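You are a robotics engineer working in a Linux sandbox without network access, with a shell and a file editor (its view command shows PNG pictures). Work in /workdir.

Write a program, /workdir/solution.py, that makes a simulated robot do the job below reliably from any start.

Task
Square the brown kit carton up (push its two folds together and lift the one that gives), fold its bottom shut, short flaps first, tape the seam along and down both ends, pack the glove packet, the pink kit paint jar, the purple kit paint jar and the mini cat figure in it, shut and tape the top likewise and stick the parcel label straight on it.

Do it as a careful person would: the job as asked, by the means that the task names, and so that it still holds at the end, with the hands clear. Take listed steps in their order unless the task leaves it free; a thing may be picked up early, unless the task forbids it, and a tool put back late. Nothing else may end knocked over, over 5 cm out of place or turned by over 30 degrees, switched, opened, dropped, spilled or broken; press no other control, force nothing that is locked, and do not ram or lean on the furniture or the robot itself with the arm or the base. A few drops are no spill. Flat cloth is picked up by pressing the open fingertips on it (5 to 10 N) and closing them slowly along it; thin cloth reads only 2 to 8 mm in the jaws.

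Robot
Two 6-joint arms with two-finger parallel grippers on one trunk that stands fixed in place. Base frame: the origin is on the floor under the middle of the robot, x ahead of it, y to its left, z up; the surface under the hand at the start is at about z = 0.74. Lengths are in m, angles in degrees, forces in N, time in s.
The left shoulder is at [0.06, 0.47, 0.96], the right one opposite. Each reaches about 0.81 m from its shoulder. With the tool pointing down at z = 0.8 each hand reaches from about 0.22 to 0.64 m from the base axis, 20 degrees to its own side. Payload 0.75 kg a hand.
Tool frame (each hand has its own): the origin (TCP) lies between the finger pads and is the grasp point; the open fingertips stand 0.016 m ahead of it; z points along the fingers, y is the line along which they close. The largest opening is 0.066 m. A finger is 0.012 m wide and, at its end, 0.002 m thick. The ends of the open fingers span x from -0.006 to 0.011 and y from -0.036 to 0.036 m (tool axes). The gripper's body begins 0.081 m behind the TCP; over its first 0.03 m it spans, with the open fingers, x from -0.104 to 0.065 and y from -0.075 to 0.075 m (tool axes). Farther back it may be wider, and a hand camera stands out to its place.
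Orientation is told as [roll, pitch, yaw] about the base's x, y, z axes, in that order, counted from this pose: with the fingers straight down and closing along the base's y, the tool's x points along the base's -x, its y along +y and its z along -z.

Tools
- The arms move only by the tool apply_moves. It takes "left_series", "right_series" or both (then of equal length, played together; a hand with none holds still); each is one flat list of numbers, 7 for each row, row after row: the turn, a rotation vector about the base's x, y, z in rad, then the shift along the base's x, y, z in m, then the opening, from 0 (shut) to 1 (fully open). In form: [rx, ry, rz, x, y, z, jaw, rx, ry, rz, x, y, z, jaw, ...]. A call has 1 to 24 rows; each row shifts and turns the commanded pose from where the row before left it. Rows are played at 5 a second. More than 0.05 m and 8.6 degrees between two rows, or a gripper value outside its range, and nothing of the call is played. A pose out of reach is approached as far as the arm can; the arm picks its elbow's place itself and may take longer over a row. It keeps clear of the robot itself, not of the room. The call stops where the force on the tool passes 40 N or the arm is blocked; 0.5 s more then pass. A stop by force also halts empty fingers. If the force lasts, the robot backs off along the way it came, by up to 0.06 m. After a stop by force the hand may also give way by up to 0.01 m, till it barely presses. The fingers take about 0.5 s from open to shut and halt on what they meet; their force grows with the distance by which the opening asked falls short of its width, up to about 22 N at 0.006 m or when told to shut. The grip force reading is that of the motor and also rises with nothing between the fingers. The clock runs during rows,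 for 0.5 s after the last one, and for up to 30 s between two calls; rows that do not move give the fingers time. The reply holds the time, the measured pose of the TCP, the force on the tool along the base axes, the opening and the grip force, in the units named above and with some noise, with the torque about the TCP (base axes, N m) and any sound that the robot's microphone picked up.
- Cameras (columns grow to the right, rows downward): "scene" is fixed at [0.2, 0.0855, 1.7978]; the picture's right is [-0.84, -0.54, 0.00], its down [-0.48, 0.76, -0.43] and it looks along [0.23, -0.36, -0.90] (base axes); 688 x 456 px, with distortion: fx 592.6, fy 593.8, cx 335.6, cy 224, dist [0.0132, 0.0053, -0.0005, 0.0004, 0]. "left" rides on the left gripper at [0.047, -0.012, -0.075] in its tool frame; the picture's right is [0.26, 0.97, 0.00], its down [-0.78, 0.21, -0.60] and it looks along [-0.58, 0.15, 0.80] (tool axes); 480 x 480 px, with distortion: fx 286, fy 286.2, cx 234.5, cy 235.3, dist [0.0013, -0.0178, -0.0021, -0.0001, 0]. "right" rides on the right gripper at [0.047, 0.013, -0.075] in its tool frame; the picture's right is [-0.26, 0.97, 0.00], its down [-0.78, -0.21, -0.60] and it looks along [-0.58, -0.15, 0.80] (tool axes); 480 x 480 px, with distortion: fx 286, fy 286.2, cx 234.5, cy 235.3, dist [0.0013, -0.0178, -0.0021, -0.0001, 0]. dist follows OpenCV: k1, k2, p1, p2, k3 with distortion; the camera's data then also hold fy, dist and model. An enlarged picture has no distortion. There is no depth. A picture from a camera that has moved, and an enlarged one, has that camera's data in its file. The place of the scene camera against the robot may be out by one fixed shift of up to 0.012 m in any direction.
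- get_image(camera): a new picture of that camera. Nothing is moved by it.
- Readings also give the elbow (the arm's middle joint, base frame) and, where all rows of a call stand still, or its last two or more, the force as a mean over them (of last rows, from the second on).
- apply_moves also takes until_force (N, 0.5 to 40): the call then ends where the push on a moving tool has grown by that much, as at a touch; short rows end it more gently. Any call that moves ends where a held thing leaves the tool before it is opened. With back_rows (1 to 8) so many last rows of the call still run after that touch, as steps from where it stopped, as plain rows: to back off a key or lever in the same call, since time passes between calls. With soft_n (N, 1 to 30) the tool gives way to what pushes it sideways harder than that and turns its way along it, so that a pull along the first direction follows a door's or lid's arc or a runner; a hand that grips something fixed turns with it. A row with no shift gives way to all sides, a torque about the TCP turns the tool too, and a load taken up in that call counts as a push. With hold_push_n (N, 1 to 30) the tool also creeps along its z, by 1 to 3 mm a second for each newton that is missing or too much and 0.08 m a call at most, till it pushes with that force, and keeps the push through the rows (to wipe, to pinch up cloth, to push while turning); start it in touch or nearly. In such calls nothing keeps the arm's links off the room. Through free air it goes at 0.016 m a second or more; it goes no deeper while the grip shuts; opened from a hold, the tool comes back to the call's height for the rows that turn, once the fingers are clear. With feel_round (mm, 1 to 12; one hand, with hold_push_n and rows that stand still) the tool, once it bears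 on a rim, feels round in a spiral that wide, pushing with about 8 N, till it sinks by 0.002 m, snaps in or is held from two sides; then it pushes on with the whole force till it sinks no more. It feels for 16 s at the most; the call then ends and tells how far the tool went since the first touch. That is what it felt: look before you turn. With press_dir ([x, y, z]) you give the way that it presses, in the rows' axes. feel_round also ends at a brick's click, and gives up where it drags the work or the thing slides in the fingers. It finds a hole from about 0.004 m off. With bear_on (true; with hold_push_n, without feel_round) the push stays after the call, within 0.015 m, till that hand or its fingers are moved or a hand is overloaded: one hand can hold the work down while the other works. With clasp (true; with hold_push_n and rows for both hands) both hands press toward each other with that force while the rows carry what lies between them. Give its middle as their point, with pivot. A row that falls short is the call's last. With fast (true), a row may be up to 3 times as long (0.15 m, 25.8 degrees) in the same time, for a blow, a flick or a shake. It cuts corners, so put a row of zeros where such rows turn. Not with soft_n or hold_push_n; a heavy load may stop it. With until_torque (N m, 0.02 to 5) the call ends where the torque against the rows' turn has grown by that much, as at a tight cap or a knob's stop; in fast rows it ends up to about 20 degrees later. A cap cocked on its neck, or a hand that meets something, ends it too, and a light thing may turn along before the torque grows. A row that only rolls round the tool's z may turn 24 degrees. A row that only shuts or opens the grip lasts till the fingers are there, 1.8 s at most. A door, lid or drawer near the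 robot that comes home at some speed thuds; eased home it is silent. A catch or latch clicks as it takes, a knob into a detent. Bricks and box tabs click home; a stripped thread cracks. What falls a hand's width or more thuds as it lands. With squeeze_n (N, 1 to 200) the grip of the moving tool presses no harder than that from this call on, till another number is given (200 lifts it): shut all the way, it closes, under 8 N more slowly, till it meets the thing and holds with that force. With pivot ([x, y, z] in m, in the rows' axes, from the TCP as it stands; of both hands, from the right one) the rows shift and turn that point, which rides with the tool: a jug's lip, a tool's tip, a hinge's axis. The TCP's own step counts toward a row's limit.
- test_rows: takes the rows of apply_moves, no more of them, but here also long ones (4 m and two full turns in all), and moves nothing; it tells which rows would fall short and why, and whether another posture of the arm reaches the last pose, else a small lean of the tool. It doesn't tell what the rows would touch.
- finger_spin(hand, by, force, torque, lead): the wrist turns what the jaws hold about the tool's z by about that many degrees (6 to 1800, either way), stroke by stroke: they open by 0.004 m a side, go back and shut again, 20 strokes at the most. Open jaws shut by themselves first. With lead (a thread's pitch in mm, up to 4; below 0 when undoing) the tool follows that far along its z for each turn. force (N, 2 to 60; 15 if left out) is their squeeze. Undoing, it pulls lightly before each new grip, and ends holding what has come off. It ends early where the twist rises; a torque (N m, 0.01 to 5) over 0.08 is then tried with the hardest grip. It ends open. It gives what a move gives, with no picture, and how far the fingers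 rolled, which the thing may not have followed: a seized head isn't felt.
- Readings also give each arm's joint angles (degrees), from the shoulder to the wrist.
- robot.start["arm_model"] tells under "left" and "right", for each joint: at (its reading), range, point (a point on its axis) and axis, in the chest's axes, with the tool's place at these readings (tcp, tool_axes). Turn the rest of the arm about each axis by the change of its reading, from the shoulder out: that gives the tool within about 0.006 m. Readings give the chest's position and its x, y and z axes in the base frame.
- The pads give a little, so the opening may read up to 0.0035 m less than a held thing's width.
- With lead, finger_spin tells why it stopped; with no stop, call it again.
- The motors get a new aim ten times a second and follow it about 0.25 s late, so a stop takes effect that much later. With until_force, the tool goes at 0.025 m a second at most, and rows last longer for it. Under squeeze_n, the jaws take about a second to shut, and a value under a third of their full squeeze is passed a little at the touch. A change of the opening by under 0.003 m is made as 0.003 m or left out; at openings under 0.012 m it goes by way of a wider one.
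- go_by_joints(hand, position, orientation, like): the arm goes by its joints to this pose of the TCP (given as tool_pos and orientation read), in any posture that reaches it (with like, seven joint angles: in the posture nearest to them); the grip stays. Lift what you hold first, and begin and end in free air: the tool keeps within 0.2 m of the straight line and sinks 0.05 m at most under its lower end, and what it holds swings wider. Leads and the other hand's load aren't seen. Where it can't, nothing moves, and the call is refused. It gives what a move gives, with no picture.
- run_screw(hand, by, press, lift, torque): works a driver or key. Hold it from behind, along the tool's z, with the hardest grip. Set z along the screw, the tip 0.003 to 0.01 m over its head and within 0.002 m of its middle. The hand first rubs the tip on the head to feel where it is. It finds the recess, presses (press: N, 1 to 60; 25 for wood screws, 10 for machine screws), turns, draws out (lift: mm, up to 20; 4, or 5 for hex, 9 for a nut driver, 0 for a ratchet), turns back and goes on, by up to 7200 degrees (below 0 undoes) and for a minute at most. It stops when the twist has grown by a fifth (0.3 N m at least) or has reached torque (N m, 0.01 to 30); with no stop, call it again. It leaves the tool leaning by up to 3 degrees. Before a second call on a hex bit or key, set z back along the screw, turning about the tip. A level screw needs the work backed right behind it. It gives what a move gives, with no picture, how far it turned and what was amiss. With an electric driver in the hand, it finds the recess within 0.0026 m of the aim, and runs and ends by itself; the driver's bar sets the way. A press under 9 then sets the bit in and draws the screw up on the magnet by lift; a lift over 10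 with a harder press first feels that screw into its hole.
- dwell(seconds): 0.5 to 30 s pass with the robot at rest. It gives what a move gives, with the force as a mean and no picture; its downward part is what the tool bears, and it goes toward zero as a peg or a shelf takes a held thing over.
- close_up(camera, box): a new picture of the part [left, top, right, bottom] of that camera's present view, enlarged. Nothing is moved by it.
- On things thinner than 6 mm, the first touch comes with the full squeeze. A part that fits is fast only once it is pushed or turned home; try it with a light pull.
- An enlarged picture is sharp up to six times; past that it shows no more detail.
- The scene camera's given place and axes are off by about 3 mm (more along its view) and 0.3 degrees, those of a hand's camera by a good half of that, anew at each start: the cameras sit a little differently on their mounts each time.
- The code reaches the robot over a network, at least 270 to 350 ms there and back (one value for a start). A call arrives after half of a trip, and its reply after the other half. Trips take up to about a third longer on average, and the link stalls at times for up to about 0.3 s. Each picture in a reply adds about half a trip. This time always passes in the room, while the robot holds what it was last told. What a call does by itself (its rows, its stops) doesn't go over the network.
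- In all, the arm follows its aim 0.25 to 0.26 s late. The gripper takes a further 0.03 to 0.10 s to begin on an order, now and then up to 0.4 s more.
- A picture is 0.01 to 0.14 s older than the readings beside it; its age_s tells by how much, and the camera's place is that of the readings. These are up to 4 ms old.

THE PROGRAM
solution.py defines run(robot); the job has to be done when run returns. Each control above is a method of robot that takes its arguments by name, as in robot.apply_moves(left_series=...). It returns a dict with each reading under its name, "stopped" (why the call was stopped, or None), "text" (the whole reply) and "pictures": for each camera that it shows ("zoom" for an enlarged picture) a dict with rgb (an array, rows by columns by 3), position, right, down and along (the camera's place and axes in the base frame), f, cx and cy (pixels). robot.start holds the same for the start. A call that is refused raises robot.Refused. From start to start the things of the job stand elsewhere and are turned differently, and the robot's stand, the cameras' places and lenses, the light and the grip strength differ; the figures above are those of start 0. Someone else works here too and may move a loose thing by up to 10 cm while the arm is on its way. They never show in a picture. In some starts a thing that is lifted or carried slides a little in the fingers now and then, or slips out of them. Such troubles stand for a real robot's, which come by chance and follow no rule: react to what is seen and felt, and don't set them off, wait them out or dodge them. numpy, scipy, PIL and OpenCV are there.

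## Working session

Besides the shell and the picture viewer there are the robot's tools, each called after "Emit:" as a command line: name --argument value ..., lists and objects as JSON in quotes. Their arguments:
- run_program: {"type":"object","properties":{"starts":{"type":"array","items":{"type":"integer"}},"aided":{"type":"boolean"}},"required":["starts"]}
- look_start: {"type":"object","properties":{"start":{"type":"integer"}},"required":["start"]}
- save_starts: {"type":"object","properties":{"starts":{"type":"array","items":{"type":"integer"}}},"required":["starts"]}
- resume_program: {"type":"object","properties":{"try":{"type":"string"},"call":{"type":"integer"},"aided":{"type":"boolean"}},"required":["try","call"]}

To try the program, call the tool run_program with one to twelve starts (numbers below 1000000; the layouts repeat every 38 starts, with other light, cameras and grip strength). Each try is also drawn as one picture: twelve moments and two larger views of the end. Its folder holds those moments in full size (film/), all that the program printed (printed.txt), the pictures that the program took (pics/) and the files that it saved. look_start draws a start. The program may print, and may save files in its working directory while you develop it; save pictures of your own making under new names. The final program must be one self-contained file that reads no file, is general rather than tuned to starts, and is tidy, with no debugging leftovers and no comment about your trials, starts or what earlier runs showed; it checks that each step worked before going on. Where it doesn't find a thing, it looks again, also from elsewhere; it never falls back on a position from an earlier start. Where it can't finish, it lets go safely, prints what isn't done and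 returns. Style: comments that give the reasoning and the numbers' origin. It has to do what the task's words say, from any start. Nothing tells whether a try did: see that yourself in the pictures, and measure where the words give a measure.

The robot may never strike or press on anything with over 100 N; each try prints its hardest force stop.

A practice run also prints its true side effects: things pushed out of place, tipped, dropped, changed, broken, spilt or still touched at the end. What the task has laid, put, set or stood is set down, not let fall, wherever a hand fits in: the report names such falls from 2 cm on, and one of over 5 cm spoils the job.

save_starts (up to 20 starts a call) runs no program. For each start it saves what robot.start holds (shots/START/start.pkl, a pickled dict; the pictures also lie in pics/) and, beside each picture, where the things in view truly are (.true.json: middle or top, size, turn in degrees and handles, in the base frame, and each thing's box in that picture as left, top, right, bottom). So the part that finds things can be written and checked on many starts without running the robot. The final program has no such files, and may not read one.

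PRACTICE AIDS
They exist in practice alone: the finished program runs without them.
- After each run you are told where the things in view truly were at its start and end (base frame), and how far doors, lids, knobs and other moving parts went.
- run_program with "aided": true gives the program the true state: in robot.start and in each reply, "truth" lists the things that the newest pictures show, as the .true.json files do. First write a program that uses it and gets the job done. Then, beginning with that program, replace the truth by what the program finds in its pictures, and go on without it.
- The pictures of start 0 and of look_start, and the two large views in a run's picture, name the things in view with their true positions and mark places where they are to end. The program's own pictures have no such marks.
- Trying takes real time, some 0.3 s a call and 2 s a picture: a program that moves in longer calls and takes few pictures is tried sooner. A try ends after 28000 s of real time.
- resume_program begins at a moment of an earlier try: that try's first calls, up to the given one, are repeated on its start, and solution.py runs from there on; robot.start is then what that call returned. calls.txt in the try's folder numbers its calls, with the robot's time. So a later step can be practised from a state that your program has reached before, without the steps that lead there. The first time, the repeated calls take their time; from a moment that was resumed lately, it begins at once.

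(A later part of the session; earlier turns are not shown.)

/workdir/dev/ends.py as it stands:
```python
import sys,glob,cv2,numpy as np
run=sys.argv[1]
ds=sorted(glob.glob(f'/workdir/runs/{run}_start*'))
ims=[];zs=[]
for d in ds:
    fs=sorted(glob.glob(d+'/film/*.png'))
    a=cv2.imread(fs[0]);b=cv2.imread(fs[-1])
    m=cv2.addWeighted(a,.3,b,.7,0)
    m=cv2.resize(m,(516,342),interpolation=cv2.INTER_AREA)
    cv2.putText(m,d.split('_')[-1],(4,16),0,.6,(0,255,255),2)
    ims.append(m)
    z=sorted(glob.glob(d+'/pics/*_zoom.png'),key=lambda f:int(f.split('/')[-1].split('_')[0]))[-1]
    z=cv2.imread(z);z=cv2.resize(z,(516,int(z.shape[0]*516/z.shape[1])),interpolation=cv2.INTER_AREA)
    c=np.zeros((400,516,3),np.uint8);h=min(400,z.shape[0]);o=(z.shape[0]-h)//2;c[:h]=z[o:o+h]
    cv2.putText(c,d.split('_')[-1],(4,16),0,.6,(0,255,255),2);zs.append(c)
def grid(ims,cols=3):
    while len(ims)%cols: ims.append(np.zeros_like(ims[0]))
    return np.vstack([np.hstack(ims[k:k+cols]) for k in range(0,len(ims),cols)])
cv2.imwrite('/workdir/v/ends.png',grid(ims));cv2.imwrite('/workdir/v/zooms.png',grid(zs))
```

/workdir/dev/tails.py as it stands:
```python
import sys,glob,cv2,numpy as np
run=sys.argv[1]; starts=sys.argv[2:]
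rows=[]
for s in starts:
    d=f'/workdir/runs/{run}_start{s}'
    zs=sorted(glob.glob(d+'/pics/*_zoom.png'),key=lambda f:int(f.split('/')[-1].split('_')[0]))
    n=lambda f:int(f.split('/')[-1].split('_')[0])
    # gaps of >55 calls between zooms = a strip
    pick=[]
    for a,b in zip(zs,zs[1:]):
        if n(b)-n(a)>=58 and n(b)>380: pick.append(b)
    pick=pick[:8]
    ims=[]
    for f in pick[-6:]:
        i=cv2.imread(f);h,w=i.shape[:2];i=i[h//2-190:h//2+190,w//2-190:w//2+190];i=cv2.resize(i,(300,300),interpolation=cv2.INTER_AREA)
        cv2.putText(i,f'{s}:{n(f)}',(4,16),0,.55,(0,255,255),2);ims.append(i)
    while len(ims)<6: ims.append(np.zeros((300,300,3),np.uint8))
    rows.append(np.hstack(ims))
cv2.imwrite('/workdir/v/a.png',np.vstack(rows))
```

Emit:
run_program --starts '[291,292,293,294,295,296,297,298,299,300,301,302]'

```text
start 291: the program ran to its end; ended at 1991 s after 1030 calls; force stops 0; side effects: none; picture: runs/143_start291/film.png
truly, at the start (base frame, m): brown kit carton middle [0.391, -0.065, 0.742], turned -89.0 degrees; glove packet middle [0.464, 0.113, 0.753], turned -78.0 degrees; brown kit carton inside top [0.347, -0.065, 0.818], turned -89.0 degrees; kit paint jar middle [0.572, 0.025, 0.765], turned 48.0 degrees; kit paint jar middle [0.384, 0.395, 0.765], turned -8.0 degrees; mini cat figure middle [0.43, 0.25, 0.778], turned 177.0 degrees; parcel label middle [0.549, 0.254, 0.815], turned -56.0 degrees; label feeder middle [0.57, 0.268, 0.777], turned -56.0 degrees; brown kit carton left bottom flap middle [0.306, -0.031, 0.748], turned to 0.0 degrees (shut 90.0, open 0.0); brown kit carton left wall middle [0.391, -0.03, 0.748], turned to 2.0 degrees (shut 90.0, open 0.0); brown kit carton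 front bottom flap middle [0.303, -0.066, 0.742], turned to 0.0 degrees (shut 90.0, open 0.0); brown kit carton back bottom flap middle [0.305, -0.216, 0.751], turned to 0.0 degrees (shut 90.0, open 0.0); brown kit carton back wall middle [0.394, -0.215, 0.751], turned to 178.0 degrees (shut 90.0, open 0.0); brown kit carton left top flap middle [0.476, -0.028, 0.748], turned to 0.0 degrees (shut 90.0, open 0.0); brown kit carton front top flap middle [0.48, -0.063, 0.742], turned to 0.0 degrees (shut 90.0, open 0.0); brown kit carton back top flap middle [0.482, -0.213, 0.751], turned to 0.0 degrees (shut 90.0, open 0.0)
truly, at the end (base frame, m): brown kit carton middle [0.31, -0.16, 0.792], turned 125.0 degrees; mini cat figure middle [0.371, -0.117, 0.782], turned -27.0 degrees; parcel label middle [0.398, -0.096, 0.846], turned -145.0 degrees; brown kit carton left top flap middle [0.412, -0.174, 0.839], turned to 90.0 degrees (shut 90.0, open 0.0); brown kit carton front top flap middle [0.341, -0.138, 0.843], turned to 90.2 degrees (shut 90.0, open 0.0); red tape gun middle [0.47, -0.526, 0.769], turned 5.0 degrees; brown kit carton left wall middle [0.435, -0.204, 0.792], turned to 87.4 degrees (shut 90.0, open 0.0); brown kit carton right wall middle [0.306, -0.022, 0.792], turned to 87.4 degrees (shut 90.0, open 0.0); brown kit carton right top flap middle [0.329, -0.052, 0.839], turned to 90.0 degrees (shut 90.0, open 0.0); label feeder middle [0.57, 0.268, 0.777], turned -56.0 degrees; brown kit carton back top flap middle [0.4, -0.088, 0.843], turned to 90.3 degrees (shut 90.0, open 0.0); brown kit carton back wall middle [0.431, -0.066, 0.792], turned to 92.6 degrees (shut 90.0, open 0.0)
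truly, parts that move: brown kit carton left bottom flap turns from 90 (shut) to 0 (open) degrees: 0 at the start, 0 to 149.2 on the way, 89.7 at the end; brown kit carton left wall turns from 90 (shut) to 0 (open) degrees: 2 at the start, 2 to 135 on the way, 87.4 at the end; brown kit carton front bottom flap turns from 90 (shut) to 0 (open) degrees: 0 at the start, -1.2 to 90.4 on the way, 90 at the end; brown kit carton back bottom flap turns from 90 (shut) to 0 (open) degrees: 0 at the start, -8 to 90.4 on the way, 90 at the end; brown kit carton back wall turns from 90 (shut) to 0 (open) degrees: 178 at the start, 45 to 178 on the way, 92.6 at the end; brown kit carton left top flap turns from 90 (shut) to 0 (open) degrees: 0 at the start, -0.9 to 155.4 on the way, 90 at the end; brown kit carton front top flap turns from 90 (shut) to 0 (open) degrees: 0 at the start, -104.3 to 90.3 on the way, 90.2 at the end; brown kit carton back top flap turns from 90 (shut) to 0 (open) degrees: 0 at the start, -96.5 to 90.3 on the way, 90.3 at the end
The carton is packed, taped and labelled.

start 292: the program ran to its end; ended at 1743 s after 976 calls; force stops 0; side effects: none; picture: runs/143_start292/film.png
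truly, at the start (base frame, m): brown kit carton middle [0.446, -0.204, 0.742], turned -93.0 degrees; glove packet middle [0.394, 0.276, 0.753], turned 160.0 degrees; brown kit carton inside top [0.402, -0.202, 0.818], turned -93.0 degrees; kit paint jar middle [0.289, 0.208, 0.765], turned -54.0 degrees; kit paint jar middle [0.497, 0.002, 0.765], turned -1.0 degrees; mini cat figure middle [0.414, -0.057, 0.778], turned 25.0 degrees; parcel label middle [0.544, 0.145, 0.815], turned -90.0 degrees; brown kit carton left bottom flap middle [0.363, -0.165, 0.748], turned to 0.0 degrees (shut 90.0, open 0.0); brown kit carton front bottom flap middle [0.357, -0.2, 0.742], turned to 0.0 degrees (shut 90.0, open 0.0); brown kit carton left wall middle [0.448, -0.169, 0.748], turned to 2.0 degrees (shut 90.0, open 0.0); brown kit carton back bottom flap middle [0.351, -0.35, 0.751], turned to 0.0 degrees (shut 90.0, open 0.0); brown kit carton back wall middle [0.44, -0.354, 0.751], turned to 178.0 degrees (shut 90.0, open 0.0); brown kit carton left top flap middle [0.533, -0.173, 0.748], turned to 0.0 degrees (shut 90.0, open 0.0); label feeder middle [0.57, 0.145, 0.777], turned -90.0 degrees; brown kit carton front top flap middle [0.535, -0.208, 0.742], turned to 0.0 degrees (shut 90.0, open 0.0); brown kit carton back top flap middle [0.528, -0.358, 0.751], turned to 0.0 degrees (shut 90.0, open 0.0)
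truly, at the end (base frame, m): brown kit carton middle [0.297, -0.156, 0.792], turned 119.0 degrees; mini cat figure middle [0.37, -0.117, 0.782], turned 125.0 degrees; parcel label middle [0.388, -0.101, 0.845], turned -151.0 degrees; brown kit carton left top flap middle [0.397, -0.18, 0.839], turned to 90.2 degrees (shut 90.0, open 0.0); brown kit carton front top flap middle [0.331, -0.137, 0.843], turned to 90.3 degrees (shut 90.0, open 0.0); brown kit carton left wall middle [0.417, -0.213, 0.792], turned to 87.4 degrees (shut 90.0, open 0.0); red tape gun middle [0.443, -0.578, 0.769], turned 13.0 degrees; brown kit carton right wall middle [0.308, -0.018, 0.792], turned to 87.4 degrees (shut 90.0, open 0.0); brown kit carton right top flap middle [0.328, -0.05, 0.838], turned to 91.4 degrees (shut 90.0, open 0.0); brown kit carton back top flap middle [0.395, -0.094, 0.843], turned to 90.3 degrees (shut 90.0, open 0.0); label feeder middle [0.57, 0.145, 0.777], turned -90.0 degrees; brown kit carton back wall middle [0.428, -0.075, 0.792], turned to 92.6 degrees (shut 90.0, open 0.0)
truly, parts that move: brown kit carton left bottom flap turns from 90 (shut) to 0 (open) degrees: 0 at the start, 0 to 155.5 on the way, 89.9 at the end; brown kit carton front bottom flap turns from 90 (shut) to 0 (open) degrees: 0 at the start, -2.2 to 90.4 on the way, 90 at the end; brown kit carton left wall turns from 90 (shut) to 0 (open) degrees: 2 at the start, 2 to 135 on the way, 87.4 at the end; brown kit carton back bottom flap turns from 90 (shut) to 0 (open) degrees: 0 at the start, -7 to 90.4 on the way, 90 at the end; brown kit carton back wall turns from 90 (shut) to 0 (open) degrees: 178 at the start, 45 to 178 on the way, 92.6 at the end; brown kit carton left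 top flap turns from 90 (shut) to 0 (open) degrees: 0 at the start, -0.9 to 152.2 on the way, 90.2 at the end; brown kit carton front top flap turns from 90 (shut) to 0 (open) degrees: 0 at the start, -102.6 to 90.3 on the way, 90.3 at the end; brown kit carton back top flap turns from 90 (shut) to 0 (open) degrees: 0 at the start, -98 to 90.4 on the way, 90.3 at the end
Trying again, as the tape gun has slipped out of the fingers.
The carton is packed, taped and labelled.

start 293: the program ran to its end; ended at 2069 s after 1115 calls; force stops 0; side effects: none; picture: runs/143_start293/film.png
truly, at the start (base frame, m): brown kit carton middle [0.424, -0.255, 0.742], turned -90.0 degrees; glove packet middle [0.4, 0.017, 0.753], turned 10.0 degrees; brown kit carton inside top [0.379, -0.255, 0.818], turned -90.0 degrees; kit paint jar middle [0.482, 0.177, 0.765], turned -88.0 degrees; kit paint jar middle [0.306, 0.015, 0.765], turned -105.0 degrees; mini cat figure middle [0.401, 0.197, 0.778], turned -173.0 degrees; parcel label middle [0.544, 0.045, 0.815], turned -90.0 degrees; label feeder middle [0.57, 0.045, 0.777], turned -90.0 degrees; brown kit carton left bottom flap middle [0.339, -0.22, 0.748], turned to 0.0 degrees (shut 90.0, open 0.0); brown kit carton front bottom flap middle [0.335, -0.255, 0.742], turned to 0.0 degrees (shut 90.0, open 0.0); brown kit carton left wall middle [0.424, -0.22, 0.748], turned to 2.0 degrees (shut 90.0, open 0.0); brown kit carton back bottom flap middle [0.335, -0.405, 0.751], turned to 0.0 degrees (shut 90.0, open 0.0); brown kit carton back wall middle [0.424, -0.405, 0.751], turned to 178.0 degrees (shut 90.0, open 0.0); brown kit carton left top flap middle [0.509, -0.22, 0.748], turned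 to 0.0 degrees (shut 90.0, open 0.0); brown kit carton front top flap middle [0.513, -0.255, 0.742], turned to 0.0 degrees (shut 90.0, open 0.0); brown kit carton back top flap middle [0.513, -0.405, 0.751], turned to 0.0 degrees (shut 90.0, open 0.0)
truly, at the end (base frame, m): brown kit carton middle [0.306, -0.167, 0.792], turned 128.0 degrees; mini cat figure middle [0.37, -0.122, 0.782], turned -45.0 degrees; parcel label middle [0.392, -0.099, 0.845], turned -143.0 degrees; brown kit carton left top flap middle [0.409, -0.177, 0.838], turned to 91.7 degrees (shut 90.0, open 0.0); brown kit carton front top flap middle [0.337, -0.144, 0.843], turned to 90.3 degrees (shut 90.0, open 0.0); brown kit carton left wall middle [0.434, -0.206, 0.792], turned to 87.4 degrees (shut 90.0, open 0.0); brown kit carton right top flap middle [0.322, -0.058, 0.839], turned to 90.1 degrees (shut 90.0, open 0.0); brown kit carton right wall middle [0.297, -0.029, 0.792], turned to 87.4 degrees (shut 90.0, open 0.0); brown kit carton back top flap middle [0.394, -0.092, 0.843], turned to 90.3 degrees (shut 90.0, open 0.0); red tape gun middle [0.44, -0.68, 0.769], turned 9.0 degrees; label feeder middle [0.572, 0.083, 0.777], turned -92.0 degrees; brown kit carton back wall middle [0.424, -0.068, 0.792], turned to 92.6 degrees (shut 90.0, open 0.0)
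truly, parts that move: brown kit carton left bottom flap turns from 90 (shut) to 0 (open) degrees: 0 at the start, 0 to 153.9 on the way, 90 at the end; brown kit carton front bottom flap turns from 90 (shut) to 0 (open) degrees: 0 at the start, -0.8 to 90.4 on the way, 90 at the end; brown kit carton left wall turns from 90 (shut) to 0 (open) degrees: 2 at the start, 2 to 135 on the way, 87.4 at the end; brown kit carton back bottom flap turns from 90 (shut) to 0 (open) degrees: 0 at the start, -6.4 to 90.5 on the way, 90 at the end; brown kit carton back wall turns from 90 (shut) to 0 (open) degrees: 178 at the start, 45 to 178 on the way, 92.6 at the end; brown kit carton left top flap turns from 90 (shut) to 0 (open) degrees: 0 at the start, -0.6 to 152.5 on the way, 91.7 at the end; brown kit carton front top flap turns from 90 (shut) to 0 (open) degrees: 0 at the start, -102.4 to 90.4 on the way, 90.3 at the end; brown kit carton back top flap turns from 90 (shut) to 0 (open) degrees: 0 at the start, -98.6 to 90.3 on the way, 90.3 at the end
Trying again, as the tape gun has slipped out of the fingers.
The carton is packed, taped and labelled.

start 294: the program ran to its end; ended at 1954 s after 1080 calls; force stops 0; side effects: none; picture: runs/143_start294/film.png
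truly, at the start (base frame, m): brown kit carton middle [0.383, -0.104, 0.742], turned -55.0 degrees; glove packet middle [0.408, 0.203, 0.753], turned 128.0 degrees; brown kit carton inside top [0.346, -0.129, 0.818], turned -55.0 degrees; kit paint jar middle [0.544, 0.03, 0.765], turned -161.0 degrees; kit paint jar middle [0.431, 0.341, 0.765], turned -88.0 degrees; mini cat figure middle [0.505, 0.353, 0.778], turned -16.0 degrees; parcel label middle [0.512, 0.186, 0.815], turned -96.0 degrees; brown kit carton left wall middle [0.363, -0.075, 0.748], turned to 2.0 degrees (shut 90.0, open 0.0); brown kit carton left bottom flap middle [0.293, -0.123, 0.748], turned to 0.0 degrees (shut 90.0, open 0.0); brown kit carton front bottom flap middle [0.31, -0.154, 0.742], turned to 0.0 degrees (shut 90.0, open 0.0); brown kit carton left top flap middle [0.433, -0.027, 0.748], turned to 0.0 degrees (shut 90.0, open 0.0); brown kit carton front top flap middle [0.456, -0.054, 0.742], turned to 0.0 degrees (shut 90.0, open 0.0); brown kit carton back wall middle [0.468, -0.227, 0.751], turned to 178.0 degrees (shut 90.0, open 0.0); brown kit carton back bottom flap middle [0.395, -0.278, 0.751], turned to 0.0 degrees (shut 90.0, open 0.0); brown kit carton back top flap middle [0.541, -0.177, 0.751], turned to 0.0 degrees (shut 90.0, open 0.0); label feeder middle [0.538, 0.183, 0.777], turned -96.0 degrees
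truly, at the end (base frame, m): brown kit carton middle [0.298, -0.161, 0.792], turned 126.0 degrees; mini cat figure middle [0.362, -0.114, 0.782], turned 124.0 degrees; parcel label middle [0.384, -0.096, 0.846], turned -143.0 degrees; red tape gun middle [0.443, -0.438, 0.769], turned 11.0 degrees; brown kit carton left top flap middle [0.4, -0.175, 0.839], turned to 90.0 degrees (shut 90.0, open 0.0); brown kit carton front top flap middle [0.329, -0.139, 0.843], turned to 90.2 degrees (shut 90.0, open 0.0); brown kit carton left wall middle [0.424, -0.205, 0.792], turned to 87.5 degrees (shut 90.0, open 0.0); label feeder middle [0.538, 0.183, 0.777], turned -96.0 degrees; brown kit carton right top flap middle [0.317, -0.053, 0.839], turned to 90.1 degrees (shut 90.0, open 0.0); brown kit carton right wall middle [0.293, -0.023, 0.792], turned to 87.5 degrees (shut 90.0, open 0.0); brown kit carton back top flap middle [0.388, -0.089, 0.843], turned to 90.3 degrees (shut 90.0, open 0.0); brown kit carton back wall middle [0.419, -0.067, 0.792], turned to 92.5 degrees (shut 90.0, open 0.0)
truly, parts that move: brown kit carton left wall turns from 90 (shut) to 0 (open) degrees: 2 at the start, 2 to 135 on the way, 87.5 at the end; brown kit carton left bottom flap turns from 90 (shut) to 0 (open) degrees: 0 at the start, 0 to 155.9 on the way, 91.2 at the end; brown kit carton front bottom flap turns from 90 (shut) to 0 (open) degrees: 0 at the start, -2.5 to 90.4 on the way, 90 at the end; brown kit carton left top flap turns from 90 (shut) to 0 (open) degrees: 0 at the start, -1.6 to 156.2 on the way, 90 at the end; brown kit carton front top flap turns from 90 (shut) to 0 (open) degrees: 0 at the start, -102 to 90.3 on the way, 90.2 at the end; brown kit carton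 back wall turns from 90 (shut) to 0 (open) degrees: 178 at the start, 45 to 178 on the way, 92.5 at the end; brown kit carton back bottom flap turns from 90 (shut) to 0 (open) degrees: 0 at the start, -10.2 to 90.4 on the way, 90 at the end; brown kit carton back top flap turns from 90 (shut) to 0 (open) degrees: 0 at the start, -100.1 to 90.3 on the way, 90.3 at the end
The carton is packed, taped and labelled.

start 295: the program ran to its end; ended at 2119 s after 1140 calls; force stops 0; side effects: none; picture: runs/143_start295/film.png
truly, at the start (base frame, m): brown kit carton middle [0.422, -0.236, 0.742], turned -58.0 degrees; glove packet middle [0.328, 0.167, 0.753], turned -9.0 degrees; brown kit carton inside top [0.384, -0.259, 0.818], turned -58.0 degrees; kit paint jar middle [0.502, -0.039, 0.765], turned 161.0 degrees; kit paint jar middle [0.382, 0.315, 0.765], turned -118.0 degrees; mini cat figure middle [0.384, -0.018, 0.778], turned -10.0 degrees; parcel label middle [0.431, 0.119, 0.815], turned -93.0 degrees; label feeder middle [0.457, 0.118, 0.777], turned -93.0 degrees; brown kit carton left bottom flap middle [0.332, -0.251, 0.748], turned to 0.0 degrees (shut 90.0, open 0.0); brown kit carton front bottom flap middle [0.347, -0.283, 0.742], turned to 0.0 degrees (shut 90.0, open 0.0); brown kit carton left wall middle [0.404, -0.206, 0.748], turned to 2.0 degrees (shut 90.0, open 0.0); brown kit carton back bottom flap middle [0.425, -0.41, 0.751], turned to 0.0 degrees (shut 90.0, open 0.0); brown kit carton left top flap middle [0.476, -0.161, 0.748], turned to 0.0 degrees (shut 90.0, open 0.0); brown kit carton back wall middle [0.501, -0.363, 0.751], turned to 178.0 degrees (shut 90.0, open 0.0); brown kit carton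 front top flap middle [0.498, -0.189, 0.742], turned to 0.0 degrees (shut 90.0, open 0.0); brown kit carton back top flap middle [0.577, -0.317, 0.751], turned to 0.0 degrees (shut 90.0, open 0.0)
truly, at the end (base frame, m): brown kit carton middle [0.306, -0.166, 0.792], turned 126.0 degrees; mini cat figure middle [0.37, -0.124, 0.782], turned -49.0 degrees; parcel label middle [0.391, -0.099, 0.846], turned -144.0 degrees; label feeder middle [0.459, 0.151, 0.777], turned -94.0 degrees; brown kit carton left top flap middle [0.408, -0.179, 0.838], turned to 92.1 degrees (shut 90.0, open 0.0); brown kit carton front top flap middle [0.337, -0.144, 0.843], turned to 90.3 degrees (shut 90.0, open 0.0); brown kit carton left wall middle [0.432, -0.209, 0.792], turned to 87.4 degrees (shut 90.0, open 0.0); red tape gun middle [0.436, -0.58, 0.769], turned -5.0 degrees; brown kit carton right wall middle [0.3, -0.028, 0.792], turned to 87.4 degrees (shut 90.0, open 0.0); brown kit carton right top flap middle [0.324, -0.058, 0.837], turned to 93.1 degrees (shut 90.0, open 0.0); brown kit carton back top flap middle [0.395, -0.093, 0.843], turned to 90.4 degrees (shut 90.0, open 0.0); brown kit carton right bottom flap middle [0.324, -0.058, 0.745], turned to 89.7 degrees (shut 90.0, open 0.0); brown kit carton back wall middle [0.426, -0.071, 0.792], turned to 92.6 degrees (shut 90.0, open 0.0)
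truly, parts that move: brown kit carton left bottom flap turns from 90 (shut) to 0 (open) degrees: 0 at the start, -0.8 to 157.8 on the way, 92.3 at the end; brown kit carton front bottom flap turns from 90 (shut) to 0 (open) degrees: 0 at the start, -2.3 to 90.5 on the way, 90 at the end; brown kit carton left wall turns from 90 (shut) to 0 (open) degrees: 2 at the start, 2 to 134.8 on the way, 87.4 at the end; brown kit carton back bottom flap turns from 90 (shut) to 0 (open) degrees: 0 at the start, -8.5 to 90.5 on the way, 90 at the end; brown kit carton left top flap turns from 90 (shut) to 0 (open) degrees: 0 at the start, -1.4 to 152.8 on the way, 92.1 at the end; brown kit carton back wall turns from 90 (shut) to 0 (open) degrees: 178 at the start, 45.2 to 178 on the way, 92.6 at the end; brown kit carton front top flap turns from 90 (shut) to 0 (open) degrees: 0 at the start, -101.2 to 90.4 on the way, 90.3 at the end; brown kit carton back top flap turns from 90 (shut) to 0 (open) degrees: 0 at the start, -101.3 to 90.4 on the way, 90.4 at the end
Trying again, as the tape does not stick to the end of the carton.
Trying again, as the tape does not stick to the end of the carton.
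The carton is packed, taped and labelled.

start 296: the program ran to its end; ended at 2356 s after 1204 calls; force stops 0; side effects: none; picture: runs/143_start296/film.png
truly, at the start (base frame, m): glove packet middle [0.321, 0.127, 0.753], turned -11.0 degrees; brown kit carton inside top [0.4, -0.29, 0.818], turned -104.0 degrees; kit paint jar middle [0.33, -0.113, 0.765], turned -42.0 degrees; kit paint jar middle [0.532, 0.176, 0.765], turned -106.0 degrees; mini cat figure middle [0.515, -0.133, 0.778], turned -91.0 degrees; parcel label middle [0.474, 0.006, 0.815], turned -58.0 degrees; label feeder middle [0.496, 0.02, 0.777], turned -58.0 degrees; brown kit carton back bottom flap middle [0.319, -0.424, 0.751], turned to 0.0 degrees (shut 90.0, open 0.0); brown kit carton front bottom flap middle [0.357, -0.279, 0.742], turned to 0.0 degrees (shut 90.0, open 0.0); brown kit carton left bottom flap middle [0.369, -0.246, 0.748], turned to 0.0 degrees (shut 90.0, open 0.0); brown kit carton back wall middle [0.405, -0.446, 0.751], turned to 178.0 degrees (shut 90.0, open 0.0); brown kit carton left wall middle [0.452, -0.267, 0.748], turned to 2.0 degrees (shut 90.0, open 0.0); brown kit carton right bottom flap middle [0.314, -0.459, 0.744], turned to -0.0 degrees (shut 90.0, open 0.0); brown kit carton right wall middle [0.397, -0.48, 0.744], turned to 2.0 degrees (shut 90.0, open 0.0); brown kit carton back top flap middle [0.491, -0.468, 0.751], turned to 0.0 degrees (shut 90.0, open 0.0); brown kit carton front top flap middle [0.529, -0.323, 0.742], turned to 0.0 degrees (shut 90.0, open 0.0)
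truly, at the end (base frame, m): brown kit carton middle [0.304, -0.163, 0.792], turned 125.0 degrees; mini cat figure middle [0.365, -0.116, 0.782], turned 118.0 degrees; parcel label middle [0.478, 0.018, 0.815], turned -61.0 degrees; brown kit carton right wall middle [0.302, -0.025, 0.792], turned to 87.4 degrees (shut 90.0, open 0.0); brown kit carton right top flap middle [0.325, -0.055, 0.839], turned to 90.5 degrees (shut 90.0, open 0.0); label feeder middle [0.5, 0.031, 0.777], turned -61.0 degrees; brown kit carton back top flap middle [0.395, -0.092, 0.843], turned to 90.3 degrees (shut 90.0, open 0.0); brown kit carton back wall middle [0.427, -0.071, 0.792], turned to 92.6 degrees (shut 90.0, open 0.0)
truly, parts that move: brown kit carton back bottom flap turns from 90 (shut) to 0 (open) degrees: 0 at the start, -7.4 to 90.4 on the way, 90 at the end; brown kit carton front bottom flap turns from 90 (shut) to 0 (open) degrees: 0 at the start, -0.4 to 90.4 on the way, 90 at the end; brown kit carton left bottom flap turns from 90 (shut) to 0 (open) degrees: 0 at the start, -0.1 to 153.7 on the way, 89.7 at the end; brown kit carton back wall turns from 90 (shut) to 0 (open) degrees: 178 at the start, 45 to 178 on the way, 92.6 at the end; brown kit carton left wall turns from 90 (shut) to 0 (open) degrees: 2 at the start, 2 to 135 on the way, 87.4 at the end; brown kit carton right bottom flap turns from 90 (shut) to 0 (open) degrees: -0 at the start, -0 to 152.1 on the way, 89.7 at the end; brown kit carton right wall turns from 90 (shut) to 0 (open) degrees: 2 at the start, 2 to 135 on the way, 87.4 at the end; brown kit carton back top flap turns from 90 (shut) to 0 (open) degrees: 0 at the start, -101.2 to 90.4 on the way, 90.3 at the end
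Stopped: the label does not come off its feeder. Not done: sticking the label on straight, putting back what was moved aside.

start 297: the program ran to its end; ended at 1900 s after 1058 calls; force stops 0; side effects: none; picture: runs/143_start297/film.png
truly, at the start (base frame, m): brown kit carton middle [0.386, -0.28, 0.742], turned -61.0 degrees; glove packet middle [0.331, -0.059, 0.753], turned -159.0 degrees; brown kit carton inside top [0.347, -0.301, 0.818], turned -61.0 degrees; kit paint jar middle [0.467, 0.012, 0.765], turned 171.0 degrees; kit paint jar middle [0.323, 0.225, 0.765], turned -114.0 degrees; mini cat figure middle [0.49, -0.06, 0.778], turned -172.0 degrees; parcel label middle [0.427, 0.132, 0.815], turned -81.0 degrees; label feeder middle [0.453, 0.136, 0.777], turned -81.0 degrees; brown kit carton left wall middle [0.369, -0.249, 0.748], turned to 2.0 degrees (shut 90.0, open 0.0); brown kit carton left bottom flap middle [0.295, -0.289, 0.748], turned to 0.0 degrees (shut 90.0, open 0.0); brown kit carton left top flap middle [0.444, -0.208, 0.748], turned to 0.0 degrees (shut 90.0, open 0.0); brown kit carton front bottom flap middle [0.308, -0.322, 0.742], turned to 0.0 degrees (shut 90.0, open 0.0); brown kit carton front top flap middle [0.464, -0.237, 0.742], turned to 0.0 degrees (shut 90.0, open 0.0); brown kit carton back wall middle [0.458, -0.411, 0.751], turned to 178.0 degrees (shut 90.0, open 0.0); brown kit carton back bottom flap middle [0.379, -0.454, 0.751], turned to 0.0 degrees (shut 90.0, open 0.0); brown kit carton back top flap middle [0.536, -0.369, 0.751], turned to 0.0 degrees (shut 90.0, open 0.0)
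truly, at the end (base frame, m): brown kit carton middle [0.295, -0.155, 0.792], turned 120.0 degrees; mini cat figure middle [0.359, -0.118, 0.782], turned -47.0 degrees; parcel label middle [0.386, -0.096, 0.846], turned -150.0 degrees; label feeder middle [0.45, 0.172, 0.777], turned -83.0 degrees; brown kit carton left top flap middle [0.395, -0.177, 0.837], turned to 93.7 degrees (shut 90.0, open 0.0); brown kit carton front top flap middle [0.327, -0.135, 0.843], turned to 90.3 degrees (shut 90.0, open 0.0); brown kit carton left wall middle [0.416, -0.209, 0.792], turned to 87.5 degrees (shut 90.0, open 0.0); brown kit carton right wall middle [0.303, -0.016, 0.792], turned to 87.5 degrees (shut 90.0, open 0.0); brown kit carton right top flap middle [0.323, -0.049, 0.839], turned to 90.7 degrees (shut 90.0, open 0.0); brown kit carton back top flap middle [0.391, -0.091, 0.843], turned to 90.3 degrees (shut 90.0, open 0.0); brown kit carton back wall middle [0.424, -0.071, 0.792], turned to 92.5 degrees (shut 90.0, open 0.0)
truly, parts that move: brown kit carton left wall turns from 90 (shut) to 0 (open) degrees: 2 at the start, 2 to 135 on the way, 87.5 at the end; brown kit carton left bottom flap turns from 90 (shut) to 0 (open) degrees: 0 at the start, 0 to 156.4 on the way, 91.4 at the end; brown kit carton left top flap turns from 90 (shut) to 0 (open) degrees: 0 at the start, -1.5 to 155.1 on the way, 93.7 at the end; brown kit carton front bottom flap turns from 90 (shut) to 0 (open) degrees: 0 at the start, -2.3 to 90.5 on the way, 90 at the end; brown kit carton front top flap turns from 90 (shut) to 0 (open) degrees: 0 at the start, -100.8 to 90.4 on the way, 90.3 at the end; brown kit carton back wall turns from 90 (shut) to 0 (open) degrees: 178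 at the start, 45 to 178 on the way, 92.5 at the end; brown kit carton back bottom flap turns from 90 (shut) to 0 (open) degrees: 0 at the start, -7.2 to 90.4 on the way, 90 at the end; brown kit carton back top flap turns from 90 (shut) to 0 (open) degrees: 0 at the start, -99.4 to 90.4 on the way, 90.3 at the end
The carton is packed, taped and labelled.

start 298: the program ran to its end; ended at 2131 s after 1135 calls; force stops 0; side effects: none; picture: runs/143_start298/film.png
truly, at the start (base frame, m): brown kit carton middle [0.531, -0.296, 0.742], turned -72.0 degrees; glove packet middle [0.381, -0.085, 0.753], turned -146.0 degrees; brown kit carton inside top [0.488, -0.31, 0.818], turned -72.0 degrees; kit paint jar middle [0.557, -0.031, 0.765], turned -141.0 degrees; kit paint jar middle [0.373, 0.179, 0.765], turned -76.0 degrees; mini cat figure middle [0.537, -0.126, 0.778], turned 79.0 degrees; parcel label middle [0.545, 0.103, 0.815], turned -104.0 degrees; brown kit carton back bottom flap middle [0.494, -0.467, 0.751], turned to 0.0 degrees (shut 90.0, open 0.0); brown kit carton front bottom flap middle [0.446, -0.324, 0.742], turned to 0.0 degrees (shut 90.0, open 0.0); label feeder middle [0.571, 0.097, 0.777], turned -104.0 degrees; brown kit carton left bottom flap middle [0.439, -0.29, 0.748], turned to 0.0 degrees (shut 90.0, open 0.0); brown kit carton back wall middle [0.578, -0.439, 0.751], turned to 178.0 degrees (shut 90.0, open 0.0); brown kit carton left wall middle [0.52, -0.263, 0.748], turned to 2.0 degrees (shut 90.0, open 0.0); brown kit carton back top flap middle [0.662, -0.411, 0.751], turned to 0.0 degrees (shut 90.0, open 0.0); red tape gun middle [0.441, -0.682, 0.769], turned -13.0 degrees; brown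 kit carton front top flap middle [0.615, -0.268, 0.742], turned to 0.0 degrees (shut 90.0, open 0.0)
truly, at the end (base frame, m): brown kit carton middle [0.299, -0.172, 0.792], turned 127.0 degrees; mini cat figure middle [0.361, -0.127, 0.782], turned -47.0 degrees; parcel label middle [0.381, -0.105, 0.845], turned -143.0 degrees; brown kit carton left top flap middle [0.401, -0.184, 0.839], turned to 90.5 degrees (shut 90.0, open 0.0); brown kit carton front top flap middle [0.33, -0.15, 0.843], turned to 90.3 degrees (shut 90.0, open 0.0); brown kit carton left wall middle [0.425, -0.214, 0.792], turned to 87.6 degrees (shut 90.0, open 0.0); brown kit carton right top flap middle [0.316, -0.064, 0.839], turned to 90.0 degrees (shut 90.0, open 0.0); brown kit carton right wall middle [0.292, -0.034, 0.792], turned to 87.6 degrees (shut 90.0, open 0.0); brown kit carton back top flap middle [0.388, -0.099, 0.843], turned to 90.3 degrees (shut 90.0, open 0.0); red tape gun middle [0.443, -0.679, 0.769], turned -13.0 degrees; label feeder middle [0.571, 0.097, 0.777], turned -104.0 degrees; brown kit carton back wall middle [0.418, -0.076, 0.792], turned to 92.4 degrees (shut 90.0, open 0.0)
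truly, parts that move: brown kit carton back bottom flap turns from 90 (shut) to 0 (open) degrees: 0 at the start, -6.9 to 90.5 on the way, 90 at the end; brown kit carton front bottom flap turns from 90 (shut) to 0 (open) degrees: 0 at the start, -3.4 to 90.5 on the way, 90 at the end; brown kit carton left bottom flap turns from 90 (shut) to 0 (open) degrees: 0 at the start, 0 to 158.1 on the way, 89.9 at the end; brown kit carton back wall turns from 90 (shut) to 0 (open) degrees: 178 at the start, 45 to 178 on the way, 92.4 at the end; brown kit carton left wall turns from 90 (shut) to 0 (open) degrees: 2 at the start, 2 to 135 on the way, 87.6 at the end; brown kit carton back top flap turns from 90 (shut) to 0 (open) degrees: 0 at the start, -99.5 to 90.4 on the way, 90.3 at the end; brown kit carton front top flap turns from 90 (shut) to 0 (open) degrees: 0 at the start, -102.5 to 90.3 on the way, 90.3 at the end; brown kit carton left top flap turns from 90 (shut) to 0 (open) degrees: 0 at the start, -1.4 to 150.9 on the way, 90.5 at the end
The carton is packed, taped and labelled.

start 299: the program ran to its end; ended at 2077 s after 1108 calls; force stops 0; side effects: none; picture: runs/143_start299/film.png
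truly, at the start (base frame, m): brown kit carton middle [0.371, -0.231, 0.742], turned -91.0 degrees; glove packet middle [0.427, -0.017, 0.753], turned -95.0 degrees; brown kit carton inside top [0.326, -0.23, 0.818], turned -91.0 degrees; kit paint jar middle [0.592, -0.11, 0.765], turned -27.0 degrees; kit paint jar middle [0.315, 0.116, 0.765], turned -82.0 degrees; mini cat figure middle [0.393, 0.172, 0.778], turned -75.0 degrees; parcel label middle [0.544, 0.045, 0.815], turned -90.0 degrees; brown kit carton back top flap middle [0.458, -0.382, 0.751], turned to 0.0 degrees (shut 90.0, open 0.0); brown kit carton back wall middle [0.369, -0.381, 0.751], turned to 178.0 degrees (shut 90.0, open 0.0); brown kit carton front top flap middle [0.459, -0.232, 0.742], turned to 0.0 degrees (shut 90.0, open 0.0); brown kit carton left top flap middle [0.456, -0.197, 0.748], turned to 0.0 degrees (shut 90.0, open 0.0); brown kit carton back bottom flap middle [0.28, -0.379, 0.751], turned to 0.0 degrees (shut 90.0, open 0.0); brown kit carton left wall middle [0.371, -0.196, 0.748], turned to 2.0 degrees (shut 90.0, open 0.0); brown kit carton front bottom flap middle [0.282, -0.23, 0.742], turned to 0.0 degrees (shut 90.0, open 0.0); brown kit carton left bottom flap middle [0.286, -0.194, 0.748], turned to 0.0 degrees (shut 90.0, open 0.0); leaflet middle [0.763, -0.33, 0.873], turned -90.0 degrees
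truly, at the end (base frame, m): brown kit carton middle [0.301, -0.159, 0.792], turned 125.0 degrees; mini cat figure middle [0.367, -0.111, 0.782], turned 130.0 degrees; parcel label middle [0.393, -0.096, 0.845], turned -144.0 degrees; brown kit carton left top flap middle [0.403, -0.173, 0.836], turned to 94.6 degrees (shut 90.0, open 0.0); brown kit carton front top flap middle [0.332, -0.137, 0.843], turned to 90.3 degrees (shut 90.0, open 0.0); brown kit carton left wall middle [0.426, -0.203, 0.792], turned to 87.4 degrees (shut 90.0, open 0.0); brown kit carton right wall middle [0.297, -0.02, 0.792], turned to 87.4 degrees (shut 90.0, open 0.0); brown kit carton right top flap middle [0.32, -0.051, 0.839], turned to 90.4 degrees (shut 90.0, open 0.0); brown kit carton back top flap middle [0.391, -0.087, 0.843], turned to 90.3 degrees (shut 90.0, open 0.0); red tape gun middle [0.444, -0.675, 0.769], turned 10.0 degrees; label feeder middle [0.573, 0.08, 0.777], turned -91.0 degrees; brown kit carton back wall middle [0.422, -0.065, 0.792], turned to 92.6 degrees (shut 90.0, open 0.0)
truly, parts that move: brown kit carton back top flap turns from 90 (shut) to 0 (open) degrees: 0 at the start, -97.5 to 90.4 on the way, 90.3 at the end; brown kit carton back wall turns from 90 (shut) to 0 (open) degrees: 178 at the start, 45 to 178 on the way, 92.6 at the end; brown kit carton front top flap turns from 90 (shut) to 0 (open) degrees: 0 at the start, -104.1 to 90.4 on the way, 90.3 at the end; brown kit carton left top flap turns from 90 (shut) to 0 (open) degrees: 0 at the start, -0.7 to 156.5 on the way, 94.6 at the end; brown kit carton back bottom flap turns from 90 (shut) to 0 (open) degrees: 0 at the start, -7.1 to 90.4 on the way, 90 at the end; brown kit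 carton left wall turns from 90 (shut) to 0 (open) degrees: 2 at the start, 2 to 135 on the way, 87.4 at the end; brown kit carton front bottom flap turns from 90 (shut) to 0 (open) degrees: 0 at the start, -0.4 to 90.4 on the way, 90 at the end; brown kit carton left bottom flap turns from 90 (shut) to 0 (open) degrees: 0 at the start, 0 to 153.5 on the way, 89.8 at the end
The carton is packed, taped and labelled.

start 300: the program ran to its end; ended at 1923 s after 1059 calls; force stops 0; side effects: none; picture: runs/143_start300/film.png
truly, at the start (base frame, m): brown kit carton middle [0.337, -0.13, 0.742], turned -85.0 degrees; glove packet middle [0.339, 0.131, 0.753], turned -43.0 degrees; brown kit carton inside top [0.292, -0.134, 0.818], turned -85.0 degrees; kit paint jar middle [0.391, 0.276, 0.765], turned 157.0 degrees; kit paint jar middle [0.451, 0.077, 0.765], turned 100.0 degrees; mini cat figure middle [0.294, 0.23, 0.778], turned 0.0 degrees; parcel label middle [0.582, 0.225, 0.815], turned -91.0 degrees; brown kit carton left wall middle [0.334, -0.095, 0.748], turned to 2.0 degrees (shut 90.0, open 0.0); brown kit carton left bottom flap middle [0.249, -0.102, 0.748], turned to 0.0 degrees (shut 90.0, open 0.0); brown kit carton front bottom flap middle [0.248, -0.138, 0.742], turned to 0.0 degrees (shut 90.0, open 0.0); brown kit carton left top flap middle [0.418, -0.088, 0.748], turned to 0.0 degrees (shut 90.0, open 0.0); brown kit carton front top flap middle [0.425, -0.123, 0.742], turned to 0.0 degrees (shut 90.0, open 0.0); brown kit carton back wall middle [0.349, -0.28, 0.751], turned to 178.0 degrees (shut 90.0, open 0.0); brown kit carton back bottom flap middle [0.26, -0.287, 0.751], turned to 0.0 degrees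 (shut 90.0, open 0.0); brown kit carton back top flap middle [0.437, -0.272, 0.751], turned to 0.0 degrees (shut 90.0, open 0.0); label feeder middle [0.608, 0.225, 0.777], turned -91.0 degrees
truly, at the end (base frame, m): brown kit carton middle [0.298, -0.167, 0.792], turned 126.0 degrees; mini cat figure middle [0.367, -0.123, 0.782], turned 127.0 degrees; parcel label middle [0.382, -0.1, 0.846], turned -144.0 degrees; brown kit carton left top flap middle [0.401, -0.18, 0.839], turned to 90.3 degrees (shut 90.0, open 0.0); brown kit carton front top flap middle [0.329, -0.144, 0.843], turned to 90.2 degrees (shut 90.0, open 0.0); brown kit carton left wall middle [0.424, -0.21, 0.792], turned to 87.5 degrees (shut 90.0, open 0.0); brown kit carton right wall middle [0.294, -0.028, 0.792], turned to 87.5 degrees (shut 90.0, open 0.0); brown kit carton right top flap middle [0.317, -0.059, 0.838], turned to 91.6 degrees (shut 90.0, open 0.0); brown kit carton back top flap middle [0.388, -0.094, 0.843], turned to 90.3 degrees (shut 90.0, open 0.0); red tape gun middle [0.547, -0.554, 0.769], turned -7.0 degrees; label feeder middle [0.608, 0.225, 0.777], turned -91.0 degrees; brown kit carton back wall middle [0.419, -0.072, 0.792], turned to 92.5 degrees (shut 90.0, open 0.0)
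truly, parts that move: brown kit carton left wall turns from 90 (shut) to 0 (open) degrees: 2 at the start, 2 to 135 on the way, 87.5 at the end; brown kit carton left bottom flap turns from 90 (shut) to 0 (open) degrees: 0 at the start, 0 to 153.4 on the way, 89.8 at the end; brown kit carton front bottom flap turns from 90 (shut) to 0 (open) degrees: 0 at the start, -1.5 to 90.4 on the way, 90 at the end; brown kit carton left top flap turns from 90 (shut) to 0 (open) degrees: 0 at the start, -1.9 to 152.3 on the way, 90.3 at the end; brown kit carton front top flap turns from 90 (shut) to 0 (open) degrees: 0 at the start, -103.4 to 90.4 on the way, 90.2 at the end; brown kit carton back wall turns from 90 (shut) to 0 (open) degrees: 178 at the start, 45 to 178 on the way, 92.5 at the end; brown kit carton back bottom flap turns from 90 (shut) to 0 (open) degrees: 0 at the start, -5.9 to 90.4 on the way, 90 at the end; brown kit carton back top flap turns from 90 (shut) to 0 (open) degrees: 0 at the start, -99.7 to 90.4 on the way, 90.3 at the end
Trying again, as the tape does not stick to the end of the carton.
The carton is packed, taped and labelled.

start 301: the program ran to its end; ended at 1767 s after 1008 calls; force stops 0; side effects: none; picture: runs/143_start301/film.png
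truly, at the start (base frame, m): brown kit carton middle [0.474, -0.105, 0.742], turned -90.0 degrees; glove packet middle [0.44, 0.348, 0.753], turned 91.0 degrees; brown kit carton inside top [0.429, -0.105, 0.818], turned -90.0 degrees; kit paint jar middle [0.566, 0.042, 0.765], turned 7.0 degrees; kit paint jar middle [0.497, 0.235, 0.765], turned 35.0 degrees; mini cat figure middle [0.352, 0.304, 0.778], turned -99.0 degrees; parcel label middle [0.594, 0.195, 0.815], turned -90.0 degrees; brown kit carton left bottom flap middle [0.389, -0.07, 0.748], turned to 0.0 degrees (shut 90.0, open 0.0); brown kit carton front bottom flap middle [0.385, -0.105, 0.742], turned to 0.0 degrees (shut 90.0, open 0.0); brown kit carton left wall middle [0.474, -0.07, 0.748], turned to 2.0 degrees (shut 90.0, open 0.0); brown kit carton back bottom flap middle [0.385, -0.255, 0.751], turned to 0.0 degrees (shut 90.0, open 0.0); brown kit carton back wall middle [0.474, -0.255, 0.751], turned to 178.0 degrees (shut 90.0, open 0.0); brown kit carton left top flap middle [0.559, -0.07, 0.748], turned to 0.0 degrees (shut 90.0, open 0.0); brown kit carton front top flap middle [0.563, -0.105, 0.742], turned to 0.0 degrees (shut 90.0, open 0.0); brown kit carton back top flap middle [0.563, -0.255, 0.751], turned to 0.0 degrees (shut 90.0, open 0.0); label feeder middle [0.62, 0.195, 0.777], turned -90.0 degrees
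truly, at the end (base frame, m): brown kit carton middle [0.308, -0.164, 0.792], turned 125.0 degrees; mini cat figure middle [0.366, -0.127, 0.782], turned -46.0 degrees; parcel label middle [0.396, -0.101, 0.846], turned -145.0 degrees; brown kit carton left top flap middle [0.41, -0.179, 0.836], turned to 94.1 degrees (shut 90.0, open 0.0); brown kit carton front top flap middle [0.34, -0.142, 0.843], turned to 90.4 degrees (shut 90.0, open 0.0); brown kit carton left wall middle [0.434, -0.209, 0.792], turned to 87.4 degrees (shut 90.0, open 0.0); red tape gun middle [0.488, -0.531, 0.769], turned 11.0 degrees; brown kit carton right wall middle [0.306, -0.025, 0.792], turned to 87.4 degrees (shut 90.0, open 0.0); brown kit carton right top flap middle [0.329, -0.056, 0.839], turned to 90.7 degrees (shut 90.0, open 0.0); brown kit carton back top flap middle [0.399, -0.093, 0.843], turned to 90.3 degrees (shut 90.0, open 0.0); label feeder middle [0.62, 0.195, 0.777], turned -90.0 degrees; brown kit carton back wall middle [0.431, -0.071, 0.792], turned to 92.6 degrees (shut 90.0, open 0.0)
truly, parts that move: brown kit carton left bottom flap turns from 90 (shut) to 0 (open) degrees: 0 at the start, 0 to 147.3 on the way, 89.7 at the end; brown kit carton front bottom flap turns from 90 (shut) to 0 (open) degrees: 0 at the start, -0.8 to 90.4 on the way, 90 at the end; brown kit carton left wall turns from 90 (shut) to 0 (open) degrees: 2 at the start, 2 to 135 on the way, 87.4 at the end; brown kit carton back bottom flap turns from 90 (shut) to 0 (open) degrees: 0 at the start, -7.2 to 90.4 on the way, 90 at the end; brown kit carton back wall turns from 90 (shut) to 0 (open) degrees: 178 at the start, 45 to 178 on the way, 92.6 at the end; brown kit carton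 left top flap turns from 90 (shut) to 0 (open) degrees: 0 at the start, -0.9 to 155.9 on the way, 94.1 at the end; brown kit carton front top flap turns from 90 (shut) to 0 (open) degrees: 0 at the start, -103.2 to 90.4 on the way, 90.4 at the end; brown kit carton back top flap turns from 90 (shut) to 0 (open) degrees: 0 at the start, -97.8 to 90.3 on the way, 90.3 at the end
The carton is packed, taped and labelled.

start 302: the program ran to its end; ended at 1842 s after 1005 calls; force stops 0; side effects: none; picture: runs/143_start302/film.png
truly, at the start (base frame, m): brown kit carton middle [0.421, -0.123, 0.742], turned -95.0 degrees; glove packet middle [0.367, 0.214, 0.753], turned 125.0 degrees; brown kit carton inside top [0.376, -0.12, 0.818], turned -95.0 degrees; kit paint jar middle [0.462, 0.388, 0.765], turned -38.0 degrees; kit paint jar middle [0.478, 0.063, 0.765], turned -57.0 degrees; mini cat figure middle [0.366, 0.07, 0.778], turned -58.0 degrees; parcel label middle [0.649, 0.135, 0.815], turned -84.0 degrees; brown kit carton left bottom flap middle [0.339, -0.082, 0.748], turned to 0.0 degrees (shut 90.0, open 0.0); brown kit carton front bottom flap middle [0.332, -0.116, 0.742], turned to 0.0 degrees (shut 90.0, open 0.0); brown kit carton left wall middle [0.423, -0.088, 0.748], turned to 2.0 degrees (shut 90.0, open 0.0); brown kit carton back bottom flap middle [0.32, -0.266, 0.751], turned to 0.0 degrees (shut 90.0, open 0.0); brown kit carton back wall middle [0.409, -0.273, 0.751], turned to 178.0 degrees (shut 90.0, open 0.0); brown kit carton left top flap middle [0.508, -0.095, 0.748], turned to 0.0 degrees (shut 90.0, open 0.0); brown kit carton front top flap middle [0.509, -0.13, 0.742], turned to 0.0 degrees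 (shut 90.0, open 0.0); brown kit carton back top flap middle [0.497, -0.28, 0.751], turned to 0.0 degrees (shut 90.0, open 0.0); label feeder middle [0.675, 0.138, 0.777], turned -84.0 degrees
truly, at the end (base frame, m): brown kit carton middle [0.302, -0.154, 0.792], turned 117.0 degrees; mini cat figure middle [0.371, -0.122, 0.782], turned 120.0 degrees; parcel label middle [0.397, -0.105, 0.845], turned -154.0 degrees; brown kit carton left top flap middle [0.401, -0.182, 0.836], turned to 94.1 degrees (shut 90.0, open 0.0); brown kit carton front top flap middle [0.336, -0.136, 0.843], turned to 90.3 degrees (shut 90.0, open 0.0); brown kit carton left wall middle [0.42, -0.215, 0.792], turned to 87.4 degrees (shut 90.0, open 0.0); brown kit carton right wall middle [0.318, -0.016, 0.792], turned to 87.4 degrees (shut 90.0, open 0.0); brown kit carton right top flap middle [0.337, -0.05, 0.839], turned to 90.1 degrees (shut 90.0, open 0.0); brown kit carton back top flap middle [0.402, -0.095, 0.843], turned to 90.3 degrees (shut 90.0, open 0.0); red tape gun middle [0.568, -0.555, 0.769], turned 25.0 degrees; brown kit carton back wall middle [0.436, -0.078, 0.792], turned to 92.6 degrees (shut 90.0, open 0.0)
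truly, parts that move: brown kit carton left bottom flap turns from 90 (shut) to 0 (open) degrees: 0 at the start, -0.1 to 152.6 on the way, 89.7 at the end; brown kit carton front bottom flap turns from 90 (shut) to 0 (open) degrees: 0 at the start, -1.5 to 90.4 on the way, 90 at the end; brown kit carton left wall turns from 90 (shut) to 0 (open) degrees: 2 at the start, 2 to 135 on the way, 87.4 at the end; brown kit carton back bottom flap turns from 90 (shut) to 0 (open) degrees: 0 at the start, -8.1 to 90.4 on the way, 90 at the end; brown kit carton back wall turns from 90 (shut) to 0 (open) degrees: 178 at the start, 45 to 178 on the way, 92.6 at the end; brown kit carton left top flap turns from 90 (shut) to 0 (open) degrees: 0 at the start, -1.5 to 156.2 on the way, 94.1 at the end; brown kit carton front top flap turns from 90 (shut) to 0 (open) degrees: 0 at the start, -104.9 to 90.4 on the way, 90.3 at the end; brown kit carton back top flap turns from 90 (shut) to 0 (open) degrees: 0 at the start, -100.2 to 90.4 on the way, 90.3 at the end
The carton is packed, taped and labelled.
```

```bash
cd /workdir; cmp solution.py old/final_142.py && echo same; python3 dev/ends.py 143; python3 dev/tails.py 143 291 292 293 294 295 296; cp v/a.png v/b.png; python3 dev/tails.py 143 297 298 299 300 301 302; ls runs/143_start296/pics | grep png | sort -n | tail -25 | tr '\n' ' '
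```

```text
same
1074_zoom.png 1092_zoom.png 1093_zoom.png 1094_zoom.png 1111_zoom.png 1114_right.png 1127_zoom.png 1187_zoom.png 1190_zoom.png 1201_zoom.png 1202_zoom.png 1204_zoom.png 1213_zoom.png 1214_zoom.png 1216_zoom.png 1225_zoom.png 1226_zoom.png 1228_zoom.png 1237_zoom.png 1238_zoom.png 1240_zoom.png 1249_zoom.png 1250_zoom.png 1256_zoom.png 1273_zoom.png 
```

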